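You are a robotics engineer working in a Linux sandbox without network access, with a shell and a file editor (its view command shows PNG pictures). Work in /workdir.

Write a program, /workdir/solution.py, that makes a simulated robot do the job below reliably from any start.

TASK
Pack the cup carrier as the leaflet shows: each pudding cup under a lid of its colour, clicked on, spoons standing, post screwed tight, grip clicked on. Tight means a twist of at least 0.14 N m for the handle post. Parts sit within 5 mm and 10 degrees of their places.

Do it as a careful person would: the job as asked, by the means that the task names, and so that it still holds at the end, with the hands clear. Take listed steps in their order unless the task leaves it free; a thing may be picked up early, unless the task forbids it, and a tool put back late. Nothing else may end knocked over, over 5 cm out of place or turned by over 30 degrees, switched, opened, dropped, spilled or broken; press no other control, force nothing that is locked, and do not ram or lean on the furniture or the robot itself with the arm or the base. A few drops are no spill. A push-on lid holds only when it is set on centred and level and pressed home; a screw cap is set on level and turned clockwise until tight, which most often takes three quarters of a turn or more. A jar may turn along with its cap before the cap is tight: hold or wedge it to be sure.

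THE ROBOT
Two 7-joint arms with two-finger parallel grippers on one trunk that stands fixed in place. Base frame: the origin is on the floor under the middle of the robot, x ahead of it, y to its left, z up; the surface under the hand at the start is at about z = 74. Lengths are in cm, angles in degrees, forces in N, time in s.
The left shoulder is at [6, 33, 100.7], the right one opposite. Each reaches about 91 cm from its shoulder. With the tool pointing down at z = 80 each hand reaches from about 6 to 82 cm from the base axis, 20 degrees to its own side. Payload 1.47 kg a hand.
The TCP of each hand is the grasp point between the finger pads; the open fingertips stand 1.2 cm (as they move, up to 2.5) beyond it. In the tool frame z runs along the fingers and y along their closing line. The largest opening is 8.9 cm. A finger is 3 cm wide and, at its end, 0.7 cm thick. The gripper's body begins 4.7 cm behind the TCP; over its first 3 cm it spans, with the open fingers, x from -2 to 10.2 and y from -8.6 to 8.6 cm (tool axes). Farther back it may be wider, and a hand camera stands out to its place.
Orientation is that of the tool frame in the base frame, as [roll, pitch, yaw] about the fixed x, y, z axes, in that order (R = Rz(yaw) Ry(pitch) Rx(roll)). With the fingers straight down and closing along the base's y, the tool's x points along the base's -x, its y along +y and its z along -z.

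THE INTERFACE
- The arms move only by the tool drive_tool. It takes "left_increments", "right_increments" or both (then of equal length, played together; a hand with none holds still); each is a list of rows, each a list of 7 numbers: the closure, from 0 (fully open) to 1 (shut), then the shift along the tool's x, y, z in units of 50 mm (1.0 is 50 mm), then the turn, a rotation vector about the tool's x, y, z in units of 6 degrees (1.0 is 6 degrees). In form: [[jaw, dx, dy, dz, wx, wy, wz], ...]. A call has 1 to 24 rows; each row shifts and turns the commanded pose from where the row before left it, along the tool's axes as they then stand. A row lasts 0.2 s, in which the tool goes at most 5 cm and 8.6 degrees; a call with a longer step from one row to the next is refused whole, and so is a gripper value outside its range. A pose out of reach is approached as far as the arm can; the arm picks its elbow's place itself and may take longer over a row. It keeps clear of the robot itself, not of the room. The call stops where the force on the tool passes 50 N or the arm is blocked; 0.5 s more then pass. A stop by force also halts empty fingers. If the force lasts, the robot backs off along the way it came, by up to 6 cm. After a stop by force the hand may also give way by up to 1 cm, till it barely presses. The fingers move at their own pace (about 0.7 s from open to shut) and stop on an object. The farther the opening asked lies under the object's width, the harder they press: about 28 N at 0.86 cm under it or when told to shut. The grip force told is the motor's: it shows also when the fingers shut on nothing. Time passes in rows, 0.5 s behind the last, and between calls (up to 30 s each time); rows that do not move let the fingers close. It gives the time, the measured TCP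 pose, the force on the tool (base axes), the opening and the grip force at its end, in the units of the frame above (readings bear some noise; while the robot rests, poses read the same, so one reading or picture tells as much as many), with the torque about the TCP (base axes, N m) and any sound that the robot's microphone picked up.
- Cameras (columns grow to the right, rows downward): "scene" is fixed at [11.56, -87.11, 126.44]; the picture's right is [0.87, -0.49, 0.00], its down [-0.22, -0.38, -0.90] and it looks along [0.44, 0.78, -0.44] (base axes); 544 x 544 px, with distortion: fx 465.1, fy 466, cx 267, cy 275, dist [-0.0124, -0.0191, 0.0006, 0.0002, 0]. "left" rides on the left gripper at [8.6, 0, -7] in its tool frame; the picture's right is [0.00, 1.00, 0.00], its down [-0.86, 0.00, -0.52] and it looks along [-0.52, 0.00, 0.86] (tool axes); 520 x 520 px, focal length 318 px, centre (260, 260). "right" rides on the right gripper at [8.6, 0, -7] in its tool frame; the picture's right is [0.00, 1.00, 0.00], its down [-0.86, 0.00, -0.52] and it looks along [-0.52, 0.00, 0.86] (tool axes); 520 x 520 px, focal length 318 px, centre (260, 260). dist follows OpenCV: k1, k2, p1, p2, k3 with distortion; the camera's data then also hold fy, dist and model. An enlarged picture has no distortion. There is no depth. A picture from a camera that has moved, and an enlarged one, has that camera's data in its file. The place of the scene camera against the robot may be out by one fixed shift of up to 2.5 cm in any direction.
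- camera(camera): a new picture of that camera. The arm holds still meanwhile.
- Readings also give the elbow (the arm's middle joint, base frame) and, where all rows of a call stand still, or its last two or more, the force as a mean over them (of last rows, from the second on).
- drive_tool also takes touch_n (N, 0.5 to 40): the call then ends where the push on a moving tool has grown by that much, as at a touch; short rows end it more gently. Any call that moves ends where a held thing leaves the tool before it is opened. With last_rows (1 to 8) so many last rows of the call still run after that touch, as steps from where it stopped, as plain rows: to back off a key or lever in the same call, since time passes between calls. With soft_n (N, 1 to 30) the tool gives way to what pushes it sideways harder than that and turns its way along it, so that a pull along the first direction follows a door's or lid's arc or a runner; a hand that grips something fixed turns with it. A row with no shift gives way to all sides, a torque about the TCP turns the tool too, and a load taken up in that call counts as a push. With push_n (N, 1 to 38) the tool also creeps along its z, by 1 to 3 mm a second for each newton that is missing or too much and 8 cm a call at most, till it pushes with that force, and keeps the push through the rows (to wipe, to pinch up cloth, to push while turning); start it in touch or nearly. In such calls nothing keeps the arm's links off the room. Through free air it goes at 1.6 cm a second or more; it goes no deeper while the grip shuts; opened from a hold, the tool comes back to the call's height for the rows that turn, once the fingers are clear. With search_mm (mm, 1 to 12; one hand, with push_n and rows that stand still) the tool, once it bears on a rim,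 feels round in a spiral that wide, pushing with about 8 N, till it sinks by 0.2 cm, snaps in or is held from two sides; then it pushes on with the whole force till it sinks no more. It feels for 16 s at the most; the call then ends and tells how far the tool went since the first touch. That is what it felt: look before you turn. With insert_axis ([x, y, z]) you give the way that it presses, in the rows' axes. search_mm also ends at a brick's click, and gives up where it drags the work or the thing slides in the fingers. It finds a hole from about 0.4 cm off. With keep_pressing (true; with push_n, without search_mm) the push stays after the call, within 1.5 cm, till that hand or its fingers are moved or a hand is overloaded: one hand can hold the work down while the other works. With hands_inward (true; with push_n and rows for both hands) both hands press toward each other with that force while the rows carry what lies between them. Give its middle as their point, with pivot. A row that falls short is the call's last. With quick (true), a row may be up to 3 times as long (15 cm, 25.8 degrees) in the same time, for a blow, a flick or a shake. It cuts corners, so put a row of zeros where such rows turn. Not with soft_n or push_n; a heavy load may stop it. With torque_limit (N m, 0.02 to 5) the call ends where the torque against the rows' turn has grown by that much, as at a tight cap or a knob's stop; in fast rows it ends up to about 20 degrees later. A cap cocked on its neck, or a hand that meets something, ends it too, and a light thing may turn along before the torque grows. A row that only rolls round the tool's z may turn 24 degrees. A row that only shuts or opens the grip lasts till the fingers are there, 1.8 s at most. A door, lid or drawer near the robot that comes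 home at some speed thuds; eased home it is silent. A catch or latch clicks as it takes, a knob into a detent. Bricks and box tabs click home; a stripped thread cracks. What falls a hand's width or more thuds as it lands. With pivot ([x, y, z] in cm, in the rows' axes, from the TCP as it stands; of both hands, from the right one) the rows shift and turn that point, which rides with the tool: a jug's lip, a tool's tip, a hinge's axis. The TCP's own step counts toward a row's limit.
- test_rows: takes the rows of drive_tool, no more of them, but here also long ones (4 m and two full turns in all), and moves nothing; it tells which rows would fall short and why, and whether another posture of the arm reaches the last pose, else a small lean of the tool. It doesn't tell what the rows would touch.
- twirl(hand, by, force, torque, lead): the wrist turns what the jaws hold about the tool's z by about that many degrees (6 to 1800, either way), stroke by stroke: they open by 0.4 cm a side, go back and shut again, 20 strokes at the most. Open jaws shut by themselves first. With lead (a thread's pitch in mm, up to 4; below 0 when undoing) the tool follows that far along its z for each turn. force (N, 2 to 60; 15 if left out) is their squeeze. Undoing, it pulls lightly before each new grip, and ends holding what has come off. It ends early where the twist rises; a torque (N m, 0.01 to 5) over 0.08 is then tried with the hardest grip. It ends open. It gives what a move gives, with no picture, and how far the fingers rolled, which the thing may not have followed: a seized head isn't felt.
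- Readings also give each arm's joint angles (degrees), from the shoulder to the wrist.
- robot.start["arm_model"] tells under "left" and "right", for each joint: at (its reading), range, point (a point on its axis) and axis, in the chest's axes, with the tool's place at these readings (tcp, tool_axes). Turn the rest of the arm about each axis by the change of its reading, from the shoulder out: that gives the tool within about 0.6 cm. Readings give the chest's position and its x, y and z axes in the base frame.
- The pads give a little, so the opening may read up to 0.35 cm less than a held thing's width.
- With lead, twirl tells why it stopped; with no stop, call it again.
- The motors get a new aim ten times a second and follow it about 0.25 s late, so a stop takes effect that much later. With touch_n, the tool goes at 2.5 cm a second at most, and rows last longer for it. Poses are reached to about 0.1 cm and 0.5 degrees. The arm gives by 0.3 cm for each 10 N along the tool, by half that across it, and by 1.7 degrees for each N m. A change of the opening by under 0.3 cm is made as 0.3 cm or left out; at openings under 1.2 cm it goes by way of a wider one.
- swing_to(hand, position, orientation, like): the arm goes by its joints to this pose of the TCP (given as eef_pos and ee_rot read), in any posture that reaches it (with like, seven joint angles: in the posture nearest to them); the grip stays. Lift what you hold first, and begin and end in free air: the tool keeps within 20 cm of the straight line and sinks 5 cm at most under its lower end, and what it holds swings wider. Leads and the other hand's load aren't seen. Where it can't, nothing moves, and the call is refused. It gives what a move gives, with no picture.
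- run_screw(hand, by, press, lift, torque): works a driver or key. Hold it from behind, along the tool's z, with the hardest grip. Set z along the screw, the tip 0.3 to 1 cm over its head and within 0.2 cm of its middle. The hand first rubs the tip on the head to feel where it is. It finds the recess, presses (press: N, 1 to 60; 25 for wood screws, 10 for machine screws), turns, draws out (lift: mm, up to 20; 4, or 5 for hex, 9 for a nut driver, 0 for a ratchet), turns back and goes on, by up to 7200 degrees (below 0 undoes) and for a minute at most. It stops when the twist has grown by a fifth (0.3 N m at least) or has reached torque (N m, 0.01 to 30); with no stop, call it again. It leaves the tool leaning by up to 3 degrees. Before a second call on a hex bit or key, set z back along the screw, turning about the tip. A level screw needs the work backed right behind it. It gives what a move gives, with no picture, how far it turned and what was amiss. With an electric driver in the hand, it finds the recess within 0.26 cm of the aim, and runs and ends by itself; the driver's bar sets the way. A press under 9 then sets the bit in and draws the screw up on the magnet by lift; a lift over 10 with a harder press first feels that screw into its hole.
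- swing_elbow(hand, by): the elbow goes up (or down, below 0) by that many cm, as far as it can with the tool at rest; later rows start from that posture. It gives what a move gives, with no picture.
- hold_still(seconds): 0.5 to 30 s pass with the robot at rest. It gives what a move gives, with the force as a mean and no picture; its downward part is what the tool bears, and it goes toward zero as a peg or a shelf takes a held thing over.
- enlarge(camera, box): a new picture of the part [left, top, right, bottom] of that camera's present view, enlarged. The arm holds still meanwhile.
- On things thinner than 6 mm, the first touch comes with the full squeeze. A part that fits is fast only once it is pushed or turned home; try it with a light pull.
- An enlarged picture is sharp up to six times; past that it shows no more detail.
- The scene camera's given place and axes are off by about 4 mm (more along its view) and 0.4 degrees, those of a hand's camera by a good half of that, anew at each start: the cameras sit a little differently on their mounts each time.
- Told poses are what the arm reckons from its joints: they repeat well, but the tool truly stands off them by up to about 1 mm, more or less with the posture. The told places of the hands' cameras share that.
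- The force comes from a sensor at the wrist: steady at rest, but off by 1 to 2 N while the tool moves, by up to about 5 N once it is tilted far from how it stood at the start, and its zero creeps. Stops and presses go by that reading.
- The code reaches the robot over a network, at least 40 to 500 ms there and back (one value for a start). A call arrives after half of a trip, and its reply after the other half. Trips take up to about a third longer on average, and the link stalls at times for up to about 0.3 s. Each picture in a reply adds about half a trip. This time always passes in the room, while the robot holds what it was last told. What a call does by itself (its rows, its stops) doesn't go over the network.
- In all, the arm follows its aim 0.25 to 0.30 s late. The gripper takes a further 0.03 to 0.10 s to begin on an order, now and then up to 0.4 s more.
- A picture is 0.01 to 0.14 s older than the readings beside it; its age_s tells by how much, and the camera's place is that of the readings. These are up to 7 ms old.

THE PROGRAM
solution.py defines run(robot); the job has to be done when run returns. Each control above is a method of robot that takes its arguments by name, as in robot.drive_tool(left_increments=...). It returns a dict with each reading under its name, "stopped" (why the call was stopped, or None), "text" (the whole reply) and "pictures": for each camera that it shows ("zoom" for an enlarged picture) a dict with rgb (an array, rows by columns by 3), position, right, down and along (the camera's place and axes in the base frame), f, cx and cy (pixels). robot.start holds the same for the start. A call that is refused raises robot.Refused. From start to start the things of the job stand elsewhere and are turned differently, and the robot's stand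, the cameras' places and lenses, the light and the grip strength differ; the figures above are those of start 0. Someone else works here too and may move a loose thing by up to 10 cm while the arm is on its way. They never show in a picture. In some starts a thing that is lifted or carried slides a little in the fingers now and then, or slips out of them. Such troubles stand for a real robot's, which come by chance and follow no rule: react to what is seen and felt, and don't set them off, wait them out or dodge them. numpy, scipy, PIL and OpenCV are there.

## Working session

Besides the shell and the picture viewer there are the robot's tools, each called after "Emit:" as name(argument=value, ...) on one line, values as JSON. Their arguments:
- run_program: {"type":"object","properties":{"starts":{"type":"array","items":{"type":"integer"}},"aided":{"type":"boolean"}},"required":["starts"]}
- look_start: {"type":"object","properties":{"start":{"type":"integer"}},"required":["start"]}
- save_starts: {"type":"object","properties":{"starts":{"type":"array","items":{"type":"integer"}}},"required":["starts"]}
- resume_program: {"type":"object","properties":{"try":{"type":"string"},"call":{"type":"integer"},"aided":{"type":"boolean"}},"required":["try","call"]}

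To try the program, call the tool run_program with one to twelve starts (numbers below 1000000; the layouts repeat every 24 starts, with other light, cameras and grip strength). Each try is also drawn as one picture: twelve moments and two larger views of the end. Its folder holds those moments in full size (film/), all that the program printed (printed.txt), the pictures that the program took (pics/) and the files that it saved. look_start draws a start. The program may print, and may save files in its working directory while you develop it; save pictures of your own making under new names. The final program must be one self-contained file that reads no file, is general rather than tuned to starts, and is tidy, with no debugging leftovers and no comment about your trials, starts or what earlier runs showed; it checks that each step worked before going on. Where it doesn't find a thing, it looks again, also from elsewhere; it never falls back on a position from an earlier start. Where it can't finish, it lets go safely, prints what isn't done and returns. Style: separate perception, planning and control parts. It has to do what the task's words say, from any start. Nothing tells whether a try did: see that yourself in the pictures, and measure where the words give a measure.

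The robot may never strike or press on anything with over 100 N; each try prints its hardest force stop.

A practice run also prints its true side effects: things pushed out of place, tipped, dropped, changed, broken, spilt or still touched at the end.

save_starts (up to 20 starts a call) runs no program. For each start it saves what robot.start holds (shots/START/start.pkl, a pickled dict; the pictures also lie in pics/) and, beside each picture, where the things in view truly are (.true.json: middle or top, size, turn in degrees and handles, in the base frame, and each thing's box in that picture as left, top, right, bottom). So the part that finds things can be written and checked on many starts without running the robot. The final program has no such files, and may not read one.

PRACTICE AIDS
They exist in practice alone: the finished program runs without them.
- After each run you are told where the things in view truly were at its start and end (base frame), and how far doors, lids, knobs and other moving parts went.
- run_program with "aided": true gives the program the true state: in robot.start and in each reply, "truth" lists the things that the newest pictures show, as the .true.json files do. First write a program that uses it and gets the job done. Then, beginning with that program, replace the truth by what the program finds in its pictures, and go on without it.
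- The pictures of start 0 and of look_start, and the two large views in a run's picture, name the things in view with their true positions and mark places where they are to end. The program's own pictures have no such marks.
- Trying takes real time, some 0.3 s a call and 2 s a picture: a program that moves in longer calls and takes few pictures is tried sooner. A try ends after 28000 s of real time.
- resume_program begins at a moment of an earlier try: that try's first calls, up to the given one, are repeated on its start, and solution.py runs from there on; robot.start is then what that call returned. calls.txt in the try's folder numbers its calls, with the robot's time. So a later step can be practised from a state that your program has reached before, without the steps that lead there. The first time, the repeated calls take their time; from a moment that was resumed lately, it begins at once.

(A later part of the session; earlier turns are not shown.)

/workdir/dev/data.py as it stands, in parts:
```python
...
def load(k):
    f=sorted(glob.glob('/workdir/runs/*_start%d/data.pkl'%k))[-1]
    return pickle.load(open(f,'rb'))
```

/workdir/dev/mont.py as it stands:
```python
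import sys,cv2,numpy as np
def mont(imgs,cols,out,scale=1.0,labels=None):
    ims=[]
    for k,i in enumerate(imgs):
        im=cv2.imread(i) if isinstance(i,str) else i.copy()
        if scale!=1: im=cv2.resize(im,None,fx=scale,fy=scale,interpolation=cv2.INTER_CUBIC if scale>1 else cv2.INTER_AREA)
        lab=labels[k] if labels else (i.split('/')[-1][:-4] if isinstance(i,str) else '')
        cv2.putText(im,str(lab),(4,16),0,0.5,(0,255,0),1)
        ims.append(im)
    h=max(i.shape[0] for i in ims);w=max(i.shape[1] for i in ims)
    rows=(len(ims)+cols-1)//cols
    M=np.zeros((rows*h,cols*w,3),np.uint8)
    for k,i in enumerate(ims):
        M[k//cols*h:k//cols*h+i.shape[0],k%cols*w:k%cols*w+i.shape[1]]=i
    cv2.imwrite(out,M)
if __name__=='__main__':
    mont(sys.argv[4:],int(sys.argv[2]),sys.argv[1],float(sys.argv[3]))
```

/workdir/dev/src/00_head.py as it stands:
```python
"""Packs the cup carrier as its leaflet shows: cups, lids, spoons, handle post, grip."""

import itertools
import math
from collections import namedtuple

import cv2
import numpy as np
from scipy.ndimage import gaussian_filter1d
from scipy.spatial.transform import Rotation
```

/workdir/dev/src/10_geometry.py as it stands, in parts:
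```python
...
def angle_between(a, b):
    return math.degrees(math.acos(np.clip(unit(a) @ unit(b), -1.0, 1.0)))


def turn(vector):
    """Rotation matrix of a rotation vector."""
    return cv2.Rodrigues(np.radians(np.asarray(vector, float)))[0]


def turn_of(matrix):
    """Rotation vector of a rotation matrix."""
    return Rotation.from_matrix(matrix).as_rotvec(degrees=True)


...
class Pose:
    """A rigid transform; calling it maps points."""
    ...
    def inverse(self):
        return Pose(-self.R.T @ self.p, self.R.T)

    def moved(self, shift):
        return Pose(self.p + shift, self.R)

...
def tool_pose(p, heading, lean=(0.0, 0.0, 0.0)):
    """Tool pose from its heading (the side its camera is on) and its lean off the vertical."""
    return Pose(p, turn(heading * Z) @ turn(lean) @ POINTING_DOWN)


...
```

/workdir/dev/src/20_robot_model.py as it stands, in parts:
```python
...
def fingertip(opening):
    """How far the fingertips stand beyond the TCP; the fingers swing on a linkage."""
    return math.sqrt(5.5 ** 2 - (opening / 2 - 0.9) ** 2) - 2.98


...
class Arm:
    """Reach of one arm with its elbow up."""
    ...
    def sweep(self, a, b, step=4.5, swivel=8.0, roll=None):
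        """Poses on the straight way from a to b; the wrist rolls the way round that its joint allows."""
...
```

View /workdir/view/a.png

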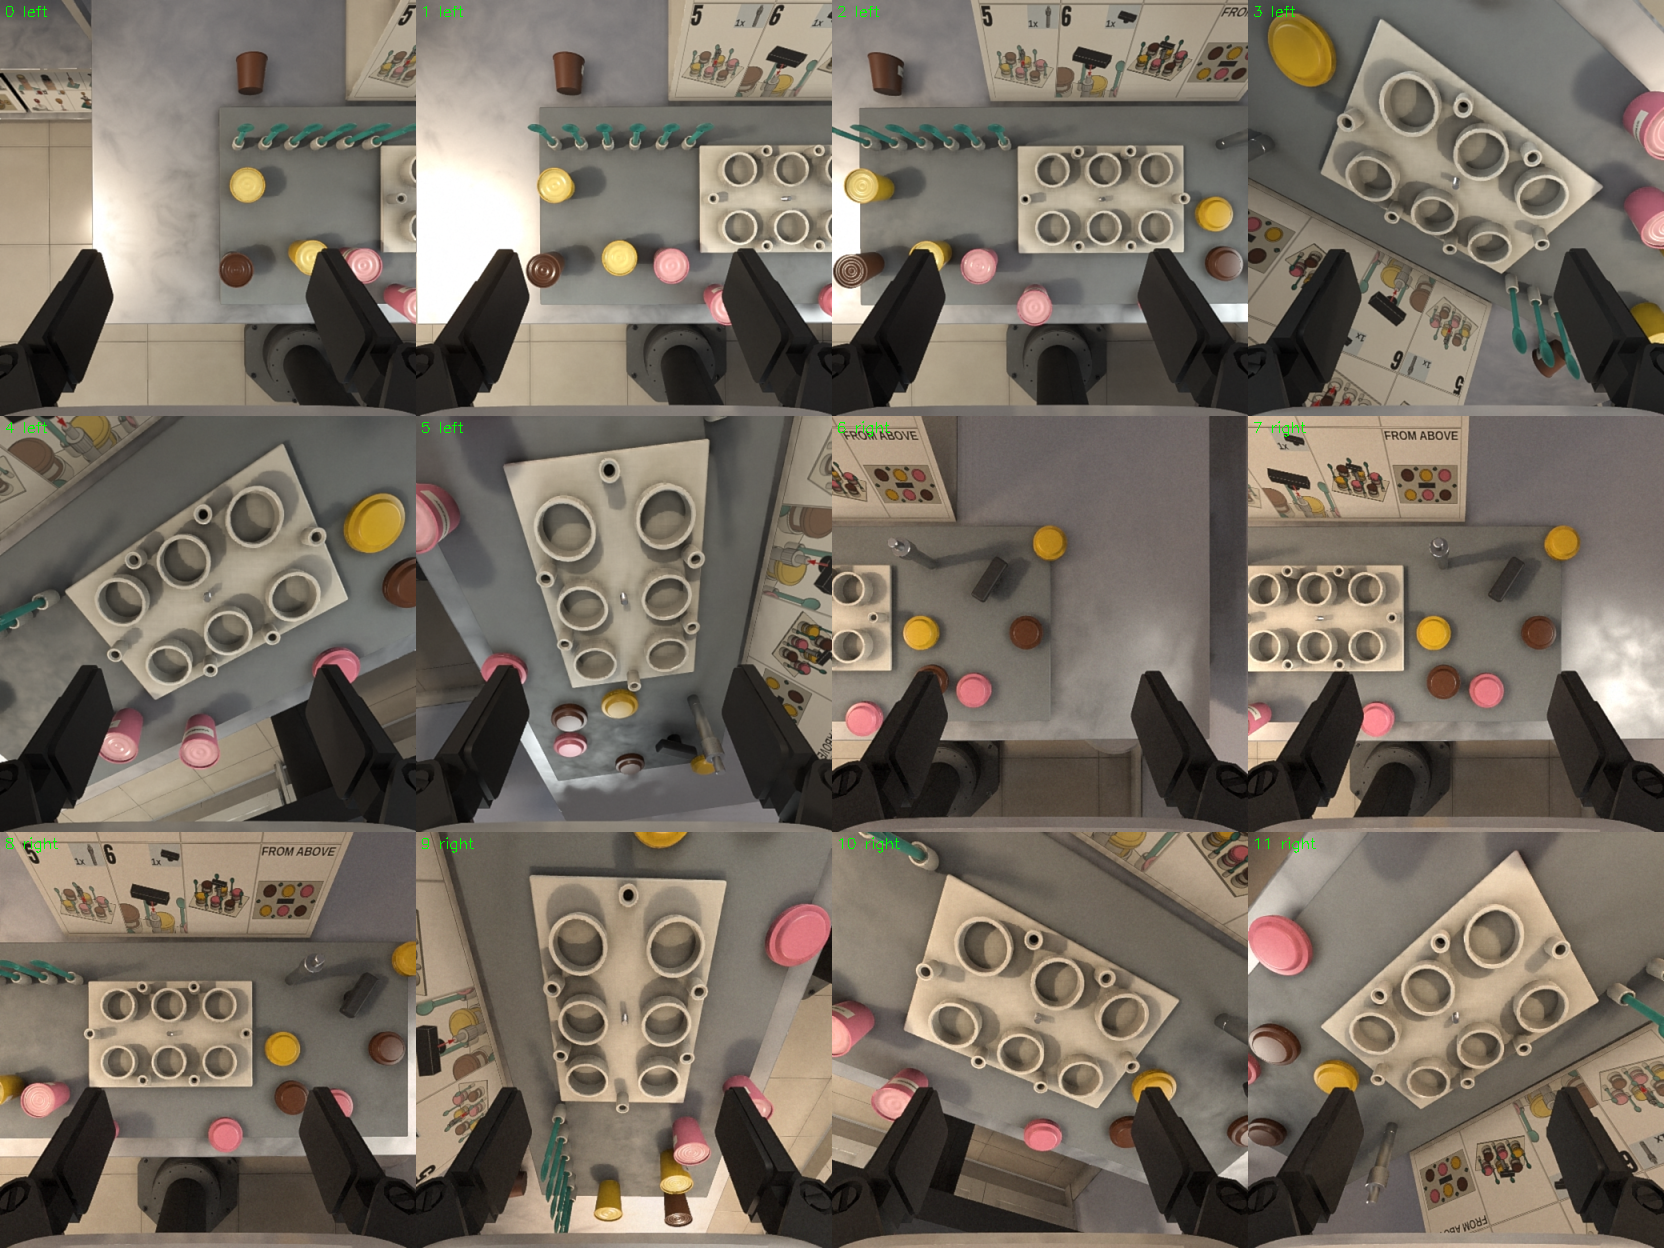

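```bash
cd /workdir; cp solution.py dev/collect_solution.py; python - <<'E'
import json
for t in json.load(open('shots/0/pics/000_scene.true.json')) if False else []: print(t)
import glob
for f in glob.glob('shots/0/pics/*.true.json'):
    d=json.load(open(f)); d=d if isinstance(d,list) else d.get('things',d)
    print(f)
    for t in d: print('  ',t['name'],t['centre'],t['yaw'])
E
cat > dev/xh.py <<'E'
import pickle,sys
class XH:
    def __init__(s,robot,side):
        s.robot=robot;s.side=side;s.arm=Arm(side,ARM0 or robot.start);s.read(robot.start);s.aim=s.pose;s.jaw=max(0,1-s.w/8.89) if s.w<8.8 else 0
        s.mount=Pose([8.6,0,-7],turn([-24.42,-24.45,87.58]))
    def read(s,r):
        s.last=r;s.pose=Pose(r[s.side+'_eef_pos'],Rotation.from_euler('xyz',r[s.side+'_ee_rot'],degrees=True).as_matrix());s.q=r[s.side+'_joint angles'];s.w=r[s.side+'_grip_width'];s.F=np.array(r[s.side+'_contact_force']);s.g=r[s.side+'_finger_force']
    def say(s,tag,r):
        extra=[l for l in r['text'].split('\n') if not l.startswith(('left_','right_','chest','clock','truth','  ','{','['))]
        print(tag,s.side[0],s.pose.p.round(2),'tilt %.1f'%angle_between(s.pose.axis,-Z),'w',s.w,'g',s.g,'F',s.F,'T',r[s.side+'_torque'],'t',r['clock'],'|',' '.join(extra)[:400])
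    def rows(s,poses):
        rows=[]
        for u,v in zip([s.aim]+poses,poses):
            d=u.inverse()@v;rows.append([s.jaw,*map(float,d.p/5),*map(float,turn_of(d.R)/6)])
        return rows
    def go(s,T,open=None,step=4.5,tag='go',quiet=False,**k):
        if open is not None:s.jaw=1-open/8.89
        rows=s.rows(s.arm.sweep(s.aim,T,step,roll=s.arm.roll_sign*s.q[6]))
        for i in range(0,len(rows),24):
            r=s.robot.drive_tool(**{s.side+'_increments':rows[i:i+24]},**k);s.read(r)
            if r['stopped']:break
        if r['stopped'] or np.linalg.norm(s.pose.p-T.p)>1.2: s.aim=s.pose
        else: s.aim=T
        if not quiet or r['stopped']: s.say(tag,r)
        return r
    def by(s,d,**k): return s.go(s.aim.moved(np.array(d,float)),**k)
    def still(s,n=1,open=None,tag='still',**k):
        if open is not None:s.jaw=1-open/8.89
        r=s.robot.drive_tool(**{s.side+'_increments':[[s.jaw,0,0,0,0,0,0]]*n},**k);s.read(r);s.say(tag,r)
        if k: s.aim=Pose(s.pose.p,s.aim.R)
        return r
    def fine(s,T):
        s.go(T,quiet=True)
        for i in range(2):
            e=T.p-s.pose.p
            if np.linalg.norm(e[:2])<.05:break
            s.go(s.aim.moved(e*.8),quiet=True)
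    def shot(s): return s.robot.camera(camera=s.side)
    def call(s,name,**k):
        r=getattr(s.robot,name)(hand=s.side,**k);s.read(r);s.aim=s.pose;s.say(name,r);return r
ARM0=pickle.load(open('/workdir/shots/0/start.pkl','rb'))
def tr(r,name):
    for t in r.get('truth') or []:
        if name in t['name']: print('   truth',t['name'],t['centre'],t['yaw'],t['tilt'])
E
cat > dev/mk.sh <<'E'
#!/bin/bash
cd /workdir; cat dev/src/00_head.py dev/src/10_geometry.py dev/src/20_robot_model.py dev/xh.py $1 > solution.py
E
chmod +x dev/mk.sh; python -c "
import pickle;print(pickle.load(open('/workdir/shots/0/start.pkl','rb')).keys())"
```

```text
shots/0/pics/000_scene.true.json
   yellow pudding cup [49.9, 9.4, 78.1] -87.0
   teal sundae spoon [70.0, 29.0, 81.1] -90.0
   pink pudding cup [60.7, 13.2, 78.1] -120.0
   teal sundae spoon [70.0, 24.7, 81.1] -90.0
   brown pudding cup [44.0, 18.1, 78.1] -85.0
   teal sundae spoon [70.0, 20.4, 81.1] -90.0
   brown pudding cup [74.9, 30.6, 78.1] 15.0
   teal sundae spoon [70.0, 16.1, 81.1] -90.0
   yellow pudding cup [58.9, 24.3, 78.1] 56.0
   teal sundae spoon [70.0, 11.8, 81.1] -90.0
   pink pudding cup [45.0, -4.3, 78.1] 88.0
   teal sundae spoon [70.0, 7.5, 81.1] -90.0
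   yellow cup lid [58.5, -26.5, 76.4] -90.0
   pink cup lid [44.4, -35.7, 76.4] -67.0
   brown cup lid [76.3, -42.4, 76.4] 27.0
   brown cup lid [56.6, -48.6, 76.1] -178.0
shots/0/pics/000_right.true.json
   yellow pudding cup [49.9, 9.4, 78.1] -87.0
   teal sundae spoon [70.0, 29.0, 81.1] -90.0
   pink pudding cup [60.7, 13.2, 78.1] -120.0
   teal sundae spoon [70.0, 24.7, 81.1] -90.0
   brown pudding cup [44.0, 18.1, 78.1] -85.0
   teal sundae spoon [70.0, 20.4, 81.1] -90.0
   brown pudding cup [74.9, 30.6, 78.1] 15.0
   teal sundae spoon [70.0, 16.1, 81.1] -90.0
   yellow pudding cup [58.9, 24.3, 78.1] 56.0
   teal sundae spoon [70.0, 11.8, 81.1] -90.0
   pink pudding cup [45.0, -4.3, 78.1] 88.0
   teal sundae spoon [70.0, 7.5, 81.1] -90.0
   yellow cup lid [58.5, -26.5, 76.4] -90.0
   pink cup lid [44.4, -35.7, 76.4] -67.0
   brown cup lid [76.3, -42.4, 76.4] 27.0
   brown cup lid [56.6, -48.6, 76.1] -178.0
shots/0/pics/000_left.true.json
   yellow pudding cup [49.9, 9.4, 78.1] -87.0
   teal sundae spoon [70.0, 29.0, 81.1] -90.0
   pink pudding cup [60.7, 13.2, 78.1] -120.0
   teal sundae spoon [70.0, 24.7, 81.1] -90.0
   brown pudding cup [44.0, 18.1, 78.1] -85.0
   teal sundae spoon [70.0, 20.4, 81.1] -90.0
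   brown pudding cup [74.9, 30.6, 78.1] 15.0
   teal sundae spoon [70.0, 16.1, 81.1] -90.0
   yellow pudding cup [58.9, 24.3, 78.1] 56.0
   teal sundae spoon [70.0, 11.8, 81.1] -90.0
   pink pudding cup [45.0, -4.3, 78.1] 88.0
   teal sundae spoon [70.0, 7.5, 81.1] -90.0
   yellow cup lid [58.5, -26.5, 76.4] -90.0
   pink cup lid [44.4, -35.7, 76.4] -67.0
   brown cup lid [76.3, -42.4, 76.4] 27.0
   brown cup lid [56.6, -48.6, 76.1] -178.0
dict_keys(['stopped', 'text', 'clock', 'left_eef_pos', 'left_ee_rot', 'left_contact_force', 'left_torque', 'left_grip_width', 'left_finger_force', 'left_joint angles', 'left_elbow', 'right_eef_pos', 'right_ee_rot', 'right_contact_force', 'right_torque', 'right_grip_width', 'right_finger_force', 'right_joint angles', 'right_elbow', 'chest position', 'chest axes', 'pictures', 'arm_model'])
```

View /workdir/start0/pics/000_scene.png

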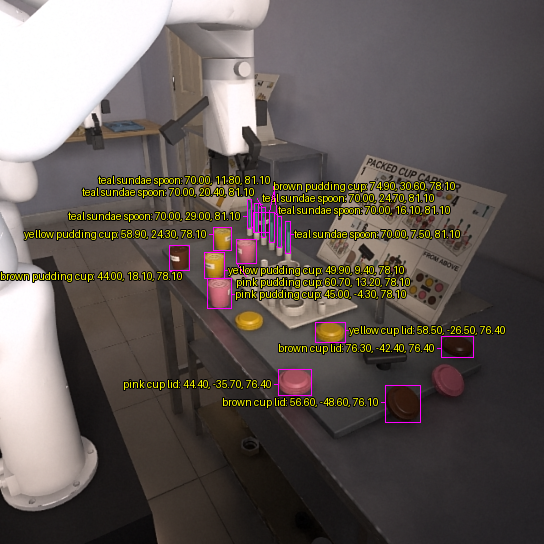

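```bash
cd /workdir; cat > dev/x1.py <<'E'
def run(robot):
    sys.stdout=open('log.txt','w')
    L=XH(robot,'left');R=XH(robot,'right');B=75.6
    R.go(tool_pose([38,-45,104],0),quiet=True)
    def at(x,y,tipz,w,h=0): return tool_pose([x,y,tipz+fingertip(w)],h)
    # cup
    L.go(at(49.9,9.4,92,5,0),open=6.8,quiet=True); L.fine(at(49.9,9.4,82,5,0)); L.shot()
    L.go(at(49.9,9.4,B+2.7,5,0),touch_n=4)
    for w in (5.3,4.9,4.6): L.still(2,open=w,tag='close%.1f'%w)
    L.by([0,0,8]); tr(L.shot(),'yellow pudding')
    L.fine(at(56.5,0,B+2.7+3.6,5,0)); L.shot()
    L.go(at(56.5,0,B+2.7+.5,5,0),touch_n=4,step=.3)
    L.still(2,open=6.5); L.by([0,0,9]); tr(L.shot(),'yellow pudding')
    L.go(tool_pose([38,45,104],0),quiet=True)
    # lid
    R.go(at(58.5,-26.5,92,5.6,0),open=7.2,quiet=True); R.fine(at(58.5,-26.5,79,5.6,0)); R.shot()
    R.go(at(58.5,-26.5,B+.2,5.6,0),touch_n=4)
    for w in (5.8,5.4,5.1): R.still(2,open=w,tag='close%.1f'%w)
    R.by([0,0,10]); tr(R.shot(),'yellow cup lid')
    R.go(at(56.5,0,B+10,5.6,0),quiet=True)
    R.fine(at(56.5,0,B+5.8+.2+1,5.6,0)); R.shot()
    R.go(at(56.5,0,B+4,5.6,0),touch_n=3,step=.2); tr(R.shot(),'yellow')
    for f in (8,15,25): R.still(8,push_n=f,tag='push%d'%f); tr(R.shot(),'yellow cup lid')
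    R.still(2,open=7); R.by([0,0,6]); tr(R.shot(),'yellow')
    R.still(2,open=0)
    R.go(at(56.5,0,B+5,0,0),touch_n=3,step=.3)
    for f in (15,25,38): R.still(8,push_n=f,tag='push%d'%f); tr(R.shot(),'yellow cup lid')
    R.by([0,0,8]); tr(R.shot(),'yellow')
    R.go(tool_pose([38,-45,104],0),quiet=True)
    # spoon
    L.go(at(70,7.5,95,1,-90),open=3,quiet=True); L.fine(at(70,7.5,88,1,-90)); L.shot()
    L.go(at(70,7.5,86.7-4.5,1,-90),touch_n=4)
    for w in (1.4,.6): L.still(2,open=w,tag='close%.1f'%w)
    L.by([0,0,5]); tr(L.shot(),'spoon')
    L.fine(at(68.3,-4,86.7-4.5+4,1,-90)); L.shot()
    L.go(at(68.3,-4,86.7-4.5,1,-90),touch_n=3,step=.3); L.shot()
    L.still(2,open=3); L.by([0,0,8]); tr(L.shot(),'spoon')
    L.go(tool_pose([38,45,104],0),quiet=True)
E
dev/mk.sh dev/x1.py
```

```text
(no output)
```

Emit:
run_program(starts=[0], aided=true)

```text
start 0: the program ran to its end; ended at 113 s after 76 calls; force stops 0; side effects: none; picture: runs/009_start0/film.png
truly, at the start (base frame, cm): yellow pudding cup middle [49.9, 9.4, 78.1], turned -87.0 degrees; teal sundae spoon middle [70.0, 29.0, 81.1], turned -90.0 degrees; pink pudding cup middle [60.7, 13.2, 78.1], turned -120.0 degrees; teal sundae spoon middle [70.0, 24.7, 81.1], turned -90.0 degrees; brown pudding cup middle [44.0, 18.1, 78.1], turned -85.0 degrees; teal sundae spoon middle [70.0, 20.4, 81.1], turned -90.0 degrees; brown pudding cup middle [74.9, 30.6, 78.1], turned 15.0 degrees; teal sundae spoon middle [70.0, 16.1, 81.1], turned -90.0 degrees; yellow pudding cup middle [58.9, 24.3, 78.1], turned 56.0 degrees; teal sundae spoon middle [70.0, 11.8, 81.1], turned -90.0 degrees; pink pudding cup middle [45.0, -4.3, 78.1], turned 88.0 degrees; teal sundae spoon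 middle [70.0, 7.5, 81.1], turned -90.0 degrees; yellow cup lid middle [58.5, -26.5, 76.4], turned -90.0 degrees; pink cup lid middle [44.4, -35.7, 76.4], turned -67.0 degrees; brown cup lid middle [76.3, -42.4, 76.4], turned 27.0 degrees; brown cup lid middle [56.6, -48.6, 76.1], turned -178.0 degrees
truly, at the end (base frame, cm): yellow pudding cup middle [49.6, 11.1, 78.1], turned -83.0 degrees; teal sundae spoon middle [70.0, 29.0, 81.1], turned -90.0 degrees; pink pudding cup middle [60.7, 13.2, 78.1], turned -120.0 degrees; teal sundae spoon middle [70.0, 24.7, 81.1], turned -90.0 degrees; brown pudding cup middle [44.0, 18.1, 78.1], turned -85.0 degrees; teal sundae spoon middle [70.0, 20.4, 81.1], turned -90.0 degrees; brown pudding cup middle [74.9, 30.6, 78.1], turned 15.0 degrees; teal sundae spoon middle [70.0, 16.1, 81.1], turned -90.0 degrees; yellow pudding cup middle [58.9, 24.3, 78.1], turned 56.0 degrees; teal sundae spoon middle [70.0, 11.8, 81.1], turned -90.0 degrees; pink pudding cup middle [45.0, -4.3, 78.1], turned 88.0 degrees; teal sundae spoon middle [73.7, 2.0, 76.0], turned 151.0 degrees; yellow cup lid middle [56.5, 0.1, 79.2], turned -90.0 degrees; pink cup lid middle [44.4, -35.7, 76.4], turned -67.0 degrees; brown cup lid middle [76.3, -42.4, 76.4], turned 27.0 degrees; brown cup lid middle [56.6, -48.6, 76.1], turned -178.0 degrees
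```

```bash
cd /workdir; d=$(ls -d runs/* | tail -1); echo $d; cat $d/log.txt | cut -c1-330; ls $d/pics | grep png | tr '\n' ' '
```

```text
runs/009_start0
go l [49.83  9.36 80.66] tilt 0.0 w 6.8 g 0.0 F [0.2 0.  0.2] T [-0.01, 0.02, -0.01] t 15.2 | left joints allow a turn about the tool's z of: [240.0, -150.0]
close5.3 l [49.8   9.4  80.62] tilt 0.0 w 5.28 g 0.0 F [0.  0.2 0.1] T [-0.03, 0.0, 0.0] t 16.5 | left joints allow a turn about the tool's z of: [240.0, -150.0]
close4.9 l [49.8   9.4  80.62] tilt 0.0 w 4.99 g 2.5 F [0.  0.  0.2] T [-0.02, 0.01, -0.01] t 17.6 | left joints allow a turn about the tool's z of: [240.0, -150.0]
close4.6 l [49.8   9.4  80.64] tilt 0.0 w 4.99 g 17.2 F [0.1 0.3 0.4] T [-0.04, 0.01, 0.0] t 18.9 | left joints allow a turn about the tool's z of: [240.0, -150.0]
go l [49.87  9.44 88.73] tilt 0.1 w 4.51 g 0.0 F [ 0.1 -0.1 -0.1] T [0.01, 0.01, -0.01] t 20.2 | left joints allow a turn about the tool's z of: [240.0, -140.0] stopped in row 2 (left hand): the held thing left the tool; the commanded pose is now the measured one
   truth yellow pudding cup [49.6, 11.1, 78.1] -83.0 0
   truth yellow pudding cup [58.9, 24.3, 78.1] 56.0 0
go l [56.46 -0.09 81.09] tilt 0.1 w 4.51 g 0.0 F [-0.2  0.1  0. ] T [-0.01, -0.02, 0.0] t 25.7 | left joints allow a turn about the tool's z of: [240.0, -170.0]
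still l [56.46 -0.09 81.09] tilt 0.1 w 6.51 g 0.1 F [-0.1  0.2  0. ] T [-0.03, -0.01, 0.0] t 27.0 | left joints allow a turn about the tool's z of: [240.0, -170.0]
go l [ 5.650e+01 -4.000e-02  9.015e+01] tilt 0.1 w 6.51 g 0.1 F [ 0.3 -0.3  0.1] T [0.03, 0.03, -0.01] t 28.3 | left joints allow a turn about the tool's z of: [240.0, -150.0]
   truth yellow pudding cup [49.6, 11.1, 78.1] -83.0 0
   truth yellow pudding cup [58.9, 24.3, 78.1] 56.0 0
go r [ 58.3  -26.45  77.91] tilt 0.3 w 7.19 g 0.1 F [0.3 0.  0.4] T [-0.02, 0.04, 0.01] t 40.6 | right joints allow a turn about the tool's z of: [210.0, -220.0]
close5.8 r [ 58.39 -26.49  77.9 ] tilt 0.3 w 5.81 g 0.1 F [ 0.1 -0.3  0.2] T [0.04, 0.01, 0.0] t 41.9 | right joints allow a turn about the tool's z of: [210.0, -220.0]
close5.4 r [ 58.39 -26.49  77.91] tilt 0.3 w 5.61 g 18.2 F [ 0.2 -0.3  0.3] T [0.02, 0.03, 0.0] t 43.0 | right joints allow a turn about the tool's z of: [210.0, -220.0]
close5.1 r [ 58.39 -26.49  77.91] tilt 0.3 w 5.61 g 18.1 F [ 0.3 -0.3  0.5] T [0.03, 0.04, -0.01] t 44.1 | right joints allow a turn about the tool's z of: [210.0, -220.0]
go r [ 58.35 -26.46  87.86] tilt 0.3 w 5.61 g 18.1 F [ 0.  -0.1 -0.2] T [0.0, 0.01, -0.01] t 45.4 | right joints allow a turn about the tool's z of: [200.0, -180.0]
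   truth yellow cup lid [58.5, -26.5, 86.4] -90.0 0
go r [ 5.633e+01 -2.000e-02  8.153e+01] tilt 0.3 w 5.61 g 17.9 F [-0.1 -0.1  0.3] T [0.02, -0.01, 0.0] t 55.9 | right joints allow a turn about the tool's z of: [170.0, -240.0]
   truth yellow pudding cup [49.6, 11.1, 78.1] -83.0 0
   truth yellow pudding cup [58.9, 24.3, 78.1] 56.0 0
   truth yellow cup lid [56.5, -0.1, 80.0] -90.0 0
push8 r [5.634e+01 5.000e-02 8.072e+01] tilt 0.2 w 5.61 g 17.5 F [-3.5 -2.8  8.6] T [-0.03, 0.11, 0.03] t 58.5 | right joints allow a turn about the tool's z of: [170.0, -240.0]
   truth yellow cup lid [56.5, 0.0, 79.2] -90.0 0
push15 r [5.645e+01 5.000e-02 8.037e+01] tilt 0.3 w 5.61 g 16.0 F [-2.9 -2.3 11.6] T [-0.13, 0.03, 0.0] t 61.5 | right joints allow a turn about the tool's z of: [170.0, -240.0]
   truth yellow cup lid [56.5, 0.0, 79.2] -90.0 0
push25 r [56.59  0.09 78.6 ] tilt 0.1 w 5.57 g 14.8 F [-7.8 -7.2 25.7] T [-0.03, 0.3, 0.02] t 64.1 | right joints allow a turn about the tool's z of: [170.0, -240.0]
   truth yellow cup lid [56.4, 0.0, 79.2] -90.0 1
still r [56.64  0.14 78.56] tilt 0.1 w 7.0 g 0.0 F [ 0.2 -0.5  0. ] T [0.07, 0.03, 0.01] t 66.0 | right joints allow a turn about the tool's z of: [170.0, -240.0]
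go r [ 5.628e+01 -4.000e-02  8.291e+01] tilt 0.1 w 7.0 g 0.1 F [ 0.1 -0.3  0.2] T [0.02, 0.03, 0.0] t 67.3 | right joints allow a turn about the tool's z of: [170.0, -240.0]
   truth yellow pudding cup [49.6, 11.1, 78.1] -83.0 0
   truth yellow pudding cup [58.9, 24.3, 78.1] 56.0 0
   truth yellow cup lid [56.4, 0.0, 79.2] -90.0 1
still r [56.3   0.   82.93] tilt 0.1 w 0.0 g 22.1 F [ 0.3 -0.3  0.2] T [0.03, 0.05, 0.0] t 69.2 | right joints allow a turn about the tool's z of: [170.0, -240.0]
go r [5.651e+01 6.000e-02 8.307e+01] tilt 0.4 w 0.0 g 21.7 F [0.1 0.  0. ] T [-0.03, 0.02, 0.01] t 70.3 | right joints allow a turn about the tool's z of: [170.0, -240.0]
push15 r [56.58  0.12 82.43] tilt 0.1 w 0.0 g 21.9 F [-5.9 -3.3 14.8] T [-0.06, 0.09, -0.04] t 72.6 | right joints allow a turn about the tool's z of: [170.0, -240.0]
   truth yellow cup lid [56.5, 0.1, 79.2] -90.0 0
push25 r [56.59  0.13 82.42] tilt 0.1 w 0.0 g 21.6 F [-10.9  -6.4  24.6] T [-0.14, 0.21, -0.05] t 75.1 | right joints allow a turn about the tool's z of: [170.0, -240.0]
   truth yellow cup lid [56.5, 0.1, 79.2] -90.0 0
push38 r [56.61  0.14 82.41] tilt 0.1 w 0.0 g 21.8 F [-17.7 -10.8  37.6] T [-0.23, 0.37, -0.04] t 77.7 | right joints allow a turn about the tool's z of: [170.0, -240.0]
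   truth yellow cup lid [56.5, 0.1, 79.2] -90.0 0
go r [5.649e+01 5.000e-02 8.801e+01] tilt 0.4 w 0.0 g 21.5 F [-0.2 -0.1 -0.2] T [-0.01, -0.02, -0.01] t 79.0 | right joints allow a turn about the tool's z of: [170.0, -220.0]
   truth yellow pudding cup [49.6, 11.1, 78.1] -83.0 0
   truth yellow pudding cup [58.9, 24.3, 78.1] 56.0 0
   truth yellow cup lid [56.5, 0.1, 79.2] -90.0 0
go l [69.99  7.51 84.77] tilt 0.1 w 3.04 g 0.1 F [0.3 0.3 0.2] T [-0.04, 0.03, -0.01] t 94.7 | left joints allow a turn about the tool's z of: [120.0, -260.0]
close1.4 l [69.92  7.44 84.74] tilt 0.1 w 1.43 g 0.1 F [0.3 0.2 0.1] T [-0.02, 0.04, 0.0] t 96.0 | left joints allow a turn about the tool's z of: [120.0, -260.0]
close0.6 l [69.92  7.44 84.74] tilt 0.1 w 0.79 g 20.6 F [0.1 0.2 0.1] T [-0.03, 0.02, 0.0] t 97.5 | left joints allow a turn about the tool's z of: [120.0, -260.0]
go l [69.91  7.48 89.73] tilt 0.1 w 0.79 g 20.4 F [-0.1  0.3 -0.3] T [-0.03, -0.02, 0.0] t 98.6 | left joints allow a turn about the tool's z of: [120.0, -260.0]
   truth teal sundae spoon [70.0, 29.0, 81.1] -90.0 0
   truth teal sundae spoon [70.0, 24.7, 81.1] -90.0 0
   truth teal sundae spoon [70.0, 20.4, 81.1] -90.0 0
   truth teal sundae spoon [70.0, 16.1, 81.1] -90.0 0
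   truth teal sundae spoon [70.0, 11.8, 81.1] -90.0 0
   truth teal sundae spoon [70.0, 7.6, 86.2] -90.0 1
go l [68.06 -2.59 86.9 ] tilt 0.2 w 0.79 g 20.9 F [0.4 0.4 0. ] T [-0.05, 0.05, 0.0] t 105.5 | left hand out of reach, approached as far as the arm can: row 9 (row 9: the arm is stretched; short by 0.4 cm and 0.0 degrees) left joints allow a turn about the tool's z of: [120.0, -240.0]
still l [68.06 -2.58 86.9 ] tilt 0.2 w 2.97 g 0.0 F [0.2 0.2 0.1] T [-0.02, 0.03, -0.01] t 107.0 | left joints allow a turn about the tool's z of: [120.0, -240.0]
go l [67.9  -2.53 88.17] tilt 0.2 w 2.97 g 0.0 F [0.2 0.6 0.2] T [-0.09, 0.04, -0.01] t 108.8 | left hand out of reach, approached as far as the arm can: row 1 (row 1: the arm is stretched; short by 2.7 cm and 0.0 degrees) left joints allow a turn about the tool's z of: [120.0, -240.0]
   truth teal sundae spoon [70.0, 29.0, 81.1] -90.0 0
   truth teal sundae spoon [70.0, 24.7, 81.1] -90.0 0
   truth teal sundae spoon [70.0, 20.4, 81.1] -90.0 0
   truth teal sundae spoon [70.0, 16.1, 81.1] -90.0 0
   truth teal sundae spoon [70.0, 11.8, 81.1] -90.0 0
   truth teal sundae spoon [73.7, 2.0, 76.0] 151.0 90
000_left.png 000_right.png 000_scene.png 007_left.png 014_left.png 018_left.png 023_left.png 030_right.png 037_right.png 043_right.png 046_right.png 048_right.png 051_right.png 053_right.png 057_right.png 062_right.png 064_right.png 067_right.png 069_right.png 077_left.png 083_left.png 088_left.png 090_left.png 094_left.png 
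```

```bash
cd /workdir; d=runs/009_start0/pics; python dev/mont.py view/a.png 3 0.8 $d/007_left.png $d/014_left.png $d/037_right.png $d/043_right.png $d/083_left.png $d/088_left.png; sed -n 8,16p runs/009_start0/calls.txt | cut -c1-250
```

```text
8 17.6 s drive_tool
9 18.9 s drive_tool
10 20.2 s drive_tool
11 20.3 s camera
12 21.7 s drive_tool
13 22.6 s drive_tool
14 22.8 s camera
15 25.7 s drive_tool
16 27.0 s drive_tool
```

View /workdir/view/a.png

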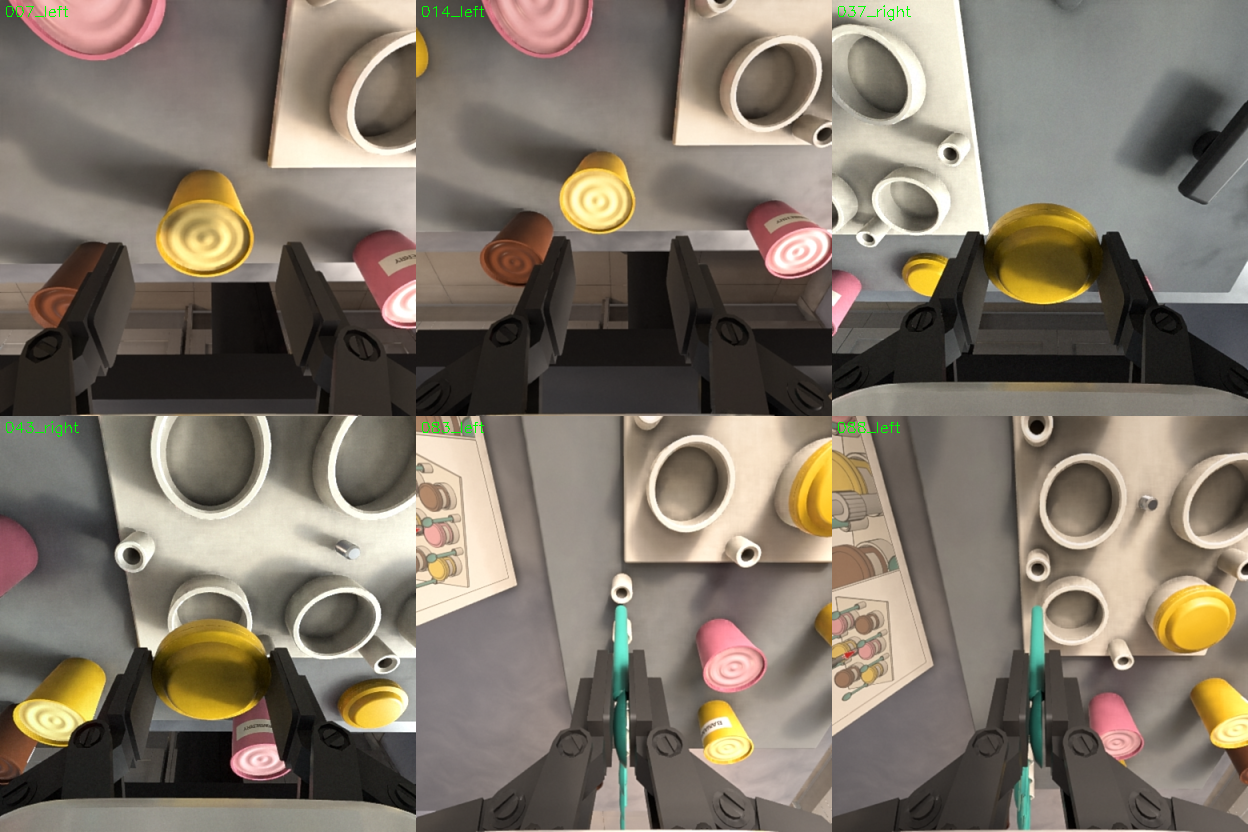

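```bash
cd /workdir; python - <<'E'
import re
s=open('dev/xh.py').read()
s=s.replace("""extra=[l for l in r['text'].split('\\n') if not l.startswith(('left_','right_','chest','clock','truth','  ','{','['))]""","""extra=[l for l in r['text'].split('\\n') if not l.startswith(('left_','right_','chest','clock','truth','  ','{','[')) and 'joints allow' not in l]""")
s=s.replace("import pickle,sys","import pickle,sys\nnp.set_printoptions(suppress=True)")
s=s.replace("""def tr(r,name):
    for t in r.get('truth') or []:
        if name in t['name']: print('   truth',t['name'],t['centre'],t['yaw'],t['tilt'])""","""def tr(r,name,near=None):
    ts=[t for t in r.get('truth') or [] if name in t['name']]
    if near is not None: ts=sorted(ts,key=lambda t:np.linalg.norm(np.array(t['centre'][:2])-near[:2]))[:1]
    for t in ts: print('   truth',t['name'],t['centre'],t['yaw'],t['tilt'])
    return ts[0] if ts else None""")
s+='''
def at(x,y,tipz,w,h=0): return tool_pose([x,y,tipz+fingertip(w)],h)
B=75.6
'''
open('dev/xh.py','w').write(s)
E
cat > dev/x2.py <<'E'
def run(robot):
    sys.stdout=open('log.txt','w')
    L=XH(robot,'left');R=XH(robot,'right')
    R.go(tool_pose([38,-45,104],0),quiet=True)
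    for (x,y),(u,v),w in (((49.9,9.4),(56.5,0),4.6),((45,-4.3),(56.5,-8),4.0),((44,18.1),(56.5,-16),0),((58.9,24.3),(65.5,0),4.8)):
        L.go(at(x,y,88,5,0),open=6.8,quiet=True); L.aim=L.pose; L.fine(at(x,y,82,5,0))
        L.by([0,0,B+2.7-82],touch_n=4,quiet=True)
        L.still(3,open=w,tag='close%.1f'%w)
        L.by([0,0,8]); tr(L.shot(),'pudding',L.pose.p)
        if L.g<2: L.still(1,open=6.8); continue
        L.go(at(u,v,B+2.7+8,5,0),quiet=True)
        L.fine(at(u,v,B+2.7+3.6,5,0)); tr(L.shot(),'pudding',L.pose.p)
        L.by([0,0,-3.2],touch_n=4,step=.3)
        L.still(2,open=6.5); L.by([0,0,8],quiet=True); tr(L.shot(),'pudding',L.pose.p)
    L.go(tool_pose([38,45,104],0),quiet=True)
E
dev/mk.sh dev/x2.py
```

```text
(no output)
```

Emit:
run_program(starts=[0], aided=true)

```text
start 0: the program ran to its end; ended at 88 s after 57 calls; force stops 0; side effects: none; picture: runs/010_start0/film.png
truly, at the start (base frame, cm): yellow pudding cup middle [49.9, 9.4, 78.1], turned -87.0 degrees; teal sundae spoon middle [70.0, 29.0, 81.1], turned -90.0 degrees; pink pudding cup middle [60.7, 13.2, 78.1], turned -120.0 degrees; teal sundae spoon middle [70.0, 24.7, 81.1], turned -90.0 degrees; brown pudding cup middle [44.0, 18.1, 78.1], turned -85.0 degrees; teal sundae spoon middle [70.0, 20.4, 81.1], turned -90.0 degrees; brown pudding cup middle [74.9, 30.6, 78.1], turned 15.0 degrees; teal sundae spoon middle [70.0, 16.1, 81.1], turned -90.0 degrees; yellow pudding cup middle [58.9, 24.3, 78.1], turned 56.0 degrees; teal sundae spoon middle [70.0, 11.8, 81.1], turned -90.0 degrees; pink pudding cup middle [45.0, -4.3, 78.1], turned 88.0 degrees; teal sundae spoon middle [70.0, 7.5, 81.1], turned -90.0 degrees; yellow cup lid middle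 [58.5, -26.5, 76.4], turned -90.0 degrees; pink cup lid middle [44.4, -35.7, 76.4], turned -67.0 degrees; brown cup lid middle [76.3, -42.4, 76.4], turned 27.0 degrees; brown cup lid middle [56.6, -48.6, 76.1], turned -178.0 degrees
truly, at the end (base frame, cm): yellow pudding cup middle [47.2, 4.3, 78.1], turned -86.0 degrees; teal sundae spoon middle [70.0, 29.0, 81.1], turned -90.0 degrees; pink pudding cup middle [60.7, 13.2, 78.1], turned -120.0 degrees; teal sundae spoon middle [70.0, 24.7, 81.1], turned -90.0 degrees; brown pudding cup middle [56.5, -16.0, 78.9], turned -85.0 degrees; teal sundae spoon middle [70.0, 20.4, 81.1], turned -90.0 degrees; brown pudding cup middle [74.9, 30.6, 78.1], turned 15.0 degrees; yellow pudding cup middle [65.5, 0.0, 78.9], turned 56.0 degrees; teal sundae spoon middle [70.0, 11.8, 81.1], turned -90.0 degrees; pink pudding cup middle [56.6, -8.0, 78.9], turned 88.0 degrees; teal sundae spoon middle [70.0, 7.5, 81.1], turned -90.0 degrees; yellow cup lid middle [58.5, -26.5, 76.4], turned -90.0 degrees; pink cup lid middle [44.4, -35.7, 76.4], turned -67.0 degrees; brown cup lid middle [76.3, -42.4, 76.4], turned 27.0 degrees; brown cup lid middle [56.6, -48.6, 76.1], turned -178.0 degrees; yellow cup lid middle [46.7, -14.8, 76.4], turned 119.0 degrees
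```

```bash
cd /workdir; d=$(ls -d runs/* | tail -1); echo $d; cat $d/log.txt | cut -c1-300; tail -2 $d/calls.txt
```

```text
runs/010_start0
go l [49.93  9.37 82.52] tilt 0.1 w 6.8 g 0.1 F [0.  0.1 0.1] T [-0.01, -0.01, 0.0] t 13.5 | stopped in row 1 (left hand): the force on the tool changed by as much as was asked; the commanded pose now lies on the row's line, as far along as the tool got
close4.6 l [50.16  9.29 82.95] tilt 0.6 w 4.64 g 0.8 F [ 1.  -0.4  5.8] T [-0.13, 0.04, 0.03] t 15.2 | 
go l [49.89  9.39 90.5 ] tilt 0.4 w 4.6 g 0.0 F [ 0.2 -0.1  0. ] T [0.01, 0.03, -0.01] t 16.4 | 
   truth yellow pudding cup [47.2, 4.3, 78.1] -86.0 0
still l [49.9   9.4  90.47] tilt 0.3 w 6.8 g 0.0 F [ 0.1  0.  -0.1] T [0.0, 0.02, -0.01] t 18.0 | 
close4.0 l [44.98 -4.34 80.59] tilt 0.2 w 4.99 g 23.9 F [0.  0.3 0.2] T [0.0, 0.02, 0.0] t 26.3 | 
go l [45.01 -4.29 88.57] tilt 0.2 w 4.99 g 23.8 F [ 0.3 -0.1 -0.7] T [0.02, 0.04, 0.0] t 27.6 | 
   truth pink pudding cup [45.0, -4.3, 86.1] 88.0 0
   truth pink pudding cup [56.5, -8.0, 81.7] 88.0 0
go l [56.54 -8.05 81.36] tilt 0.3 w 4.99 g 23.9 F [-0.1 -0.1  0.4] T [-0.01, -0.02, 0.0] t 36.8 | stopped in row 11 (left hand): the force on the tool changed by as much as was asked; the commanded pose now lies on the row's line, as far along as the tool got
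still l [56.54 -8.05 81.36] tilt 0.3 w 6.45 g 0.0 F [ 0.1  0.1 -0.3] T [-0.01, 0.02, -0.01] t 38.3 | 
   truth pink pudding cup [56.6, -8.0, 78.9] 88.0 0
close0.0 l [44.01 18.1  80.64] tilt 0.1 w 4.99 g 27.7 F [ 0.1  0.1 -0.1] T [-0.02, 0.01, 0.0] t 50.0 | 
go l [44.02 18.1  88.6 ] tilt 0.2 w 4.99 g 27.9 F [-0.2 -0.3 -0.8] T [0.05, -0.05, 0.01] t 51.1 | 
   truth brown pudding cup [44.0, 18.1, 86.1] -85.0 0
   truth brown pudding cup [56.5, -16.0, 81.7] -85.0 0
go l [ 56.51 -15.99  81.41] tilt 0.1 w 4.99 g 27.9 F [ 0.1 -0.3  0.3] T [0.01, 0.0, 0.0] t 59.2 | stopped in row 11 (left hand): the force on the tool changed by as much as was asked; the commanded pose now lies on the row's line, as far along as the tool got
still l [ 56.51 -15.98  81.41] tilt 0.1 w 6.56 g 0.0 F [-0.1  0.1  0.1] T [0.0, -0.02, 0.0] t 60.5 | 
   truth brown pudding cup [56.5, -16.0, 78.9] -85.0 0
close4.8 l [58.92 24.37 80.63] tilt 0.1 w 4.99 g 17.5 F [0.  0.2 0.2] T [0.01, 0.01, 0.0] t 69.5 | 
go l [58.88 24.32 88.53] tilt 0.1 w 4.99 g 16.6 F [-0.2  0.4 -1.1] T [-0.06, -0.03, 0.0] t 70.7 | 
   truth yellow pudding cup [58.9, 24.3, 86.1] 56.0 0
   truth yellow pudding cup [65.5, 0.1, 81.6] 56.0 0
go l [65.55  0.   81.45] tilt 0.1 w 4.99 g 17.7 F [0.  0.1 0. ] T [-0.02, -0.02, -0.01] t 81.2 | stopped in row 11 (left hand): the force on the tool changed by as much as was asked; the commanded pose now lies on the row's line, as far along as the tool got
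still l [65.55  0.   81.45] tilt 0.1 w 6.49 g 0.1 F [ 0.2  0.4 -0.1] T [-0.06, 0.03, 0.0] t 82.6 | 
   truth yellow pudding cup [65.5, 0.0, 78.9] 56.0 0
56 84.6 s camera
57 88.0 s drive_tool
```

```bash
cd /workdir; cat > dev/x3.py <<'E'
def run(robot):
    sys.stdout=open('log.txt','w')
    L=XH(robot,'left');R=XH(robot,'right')
    for (x,y),(u,v),mode in (((44.4,-35.7),(56.6,-8),0),((58.5,-26.5),(65.5,0),1),((76.3,-42.4),(56.5,-16),2)):
        R.go(at(x,y,88,5,0),open=7.2,quiet=True); R.aim=R.pose; R.fine(at(x,y,79,5.6,0)); t=tr(R.shot(),'lid',R.pose.p)
        x,y=t['centre'][:2]; R.fine(at(x,y,78,5.6,0))
        R.by([0,0,B+.2-78],touch_n=4,quiet=True)
        R.still(3,open=0,tag='close')
        R.by([0,0,10],quiet=True); tr(R.shot(),'lid',R.pose.p)
        if R.w<5: R.still(1,open=6.8); continue
        R.go(at(u,v,B+10,5.6,0),quiet=True)
        R.fine(at(u+(.2 if mode==2 else 0),v,B+5.8+.2+.7,5.6,0)); tr(R.shot(),'lid',R.pose.p)
        R.by([0,0,-2],touch_n=3,step=.2); tr(R.shot(),'lid',R.pose.p)
        if mode==0:
            for i in range(6): R.by([0,0,-.25],tag='deeper')
            tr(R.shot(),'lid',R.pose.p)
        R.still(2,open=7); R.by([0,0,4],quiet=True); R.aim=R.pose; tr(R.shot(),'lid',R.pose.p)
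        R.still(1,open=0); R.fine(at(u,v,83.2,0,0))
        R.by([0,0,-2],touch_n=3,step=.2)
        if mode==0:
            for i in range(5): R.by([0,0,-.4],tag='deeper')
            for i in range(3): R.by([-.15,-.07,0],tag='inward')
        elif mode==1:
            R.by([0,0,-3],touch_n=38,step=.2); R.still(2)
        else:
            R.still(12,push_n=38,soft_n=4)
        tr(R.shot(),'lid',R.pose.p)
        R.by([0,0,8]); R.aim=R.pose; tr(R.shot(),'lid',R.pose.p)
    R.go(tool_pose([38,-45,104],0),quiet=True)
E
dev/mk.sh dev/x3.py
```

```text
(no output)
```

Emit:
resume_program(try="010_start0", call=57, aided=true)

```text
start 0: the program ran to its end; ended at 204 s after 103 calls; force stops 0; side effects: none; picture: runs/011_start0/film.png
truly, at the start (base frame, cm): yellow pudding cup middle [49.9, 9.4, 78.1], turned -87.0 degrees; teal sundae spoon middle [70.0, 29.0, 81.1], turned -90.0 degrees; pink pudding cup middle [60.7, 13.2, 78.1], turned -120.0 degrees; teal sundae spoon middle [70.0, 24.7, 81.1], turned -90.0 degrees; brown pudding cup middle [44.0, 18.1, 78.1], turned -85.0 degrees; teal sundae spoon middle [70.0, 20.4, 81.1], turned -90.0 degrees; brown pudding cup middle [74.9, 30.6, 78.1], turned 15.0 degrees; teal sundae spoon middle [70.0, 16.1, 81.1], turned -90.0 degrees; yellow pudding cup middle [58.9, 24.3, 78.1], turned 56.0 degrees; teal sundae spoon middle [70.0, 11.8, 81.1], turned -90.0 degrees; pink pudding cup middle [45.0, -4.3, 78.1], turned 88.0 degrees; teal sundae spoon middle [70.0, 7.5, 81.1], turned -90.0 degrees; yellow cup lid middle [58.5, -26.5, 76.4], turned -90.0 degrees; pink cup lid middle [44.4, -35.7, 76.4], turned -67.0 degrees; brown cup lid middle [76.3, -42.4, 76.4], turned 27.0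 degrees; brown cup lid middle [56.6, -48.6, 76.1], turned -178.0 degrees
truly, at the end (base frame, cm): yellow pudding cup middle [47.2, 4.3, 78.1], turned -86.0 degrees; teal sundae spoon middle [70.0, 29.0, 81.1], turned -90.0 degrees; pink pudding cup middle [60.7, 13.2, 78.1], turned -120.0 degrees; teal sundae spoon middle [70.0, 24.7, 81.1], turned -90.0 degrees; brown pudding cup middle [56.4, -16.0, 78.9], turned -82.0 degrees; teal sundae spoon middle [70.0, 20.4, 81.1], turned -90.0 degrees; brown pudding cup middle [74.9, 30.6, 78.1], turned 15.0 degrees; teal sundae spoon middle [70.0, 16.1, 81.1], turned -90.0 degrees; yellow pudding cup middle [65.6, 0.0, 78.9], turned 56.0 degrees; teal sundae spoon middle [70.0, 11.8, 81.1], turned -90.0 degrees; pink pudding cup middle [56.5, -8.0, 78.9], turned 87.0 degrees; yellow cup lid middle [65.6, 0.0, 81.6], turned -90.0 degrees; pink cup lid middle [56.5, -8.0, 81.6], turned -66.0 degrees; brown cup lid middle [56.4, -16.0, 81.6], turned 32.0 degrees; brown cup lid middle [56.6, -48.7, 76.1], turned -178.0 degrees; yellow cup lid middle [46.7, -14.8, 76.4], turned 119.0 degrees
```

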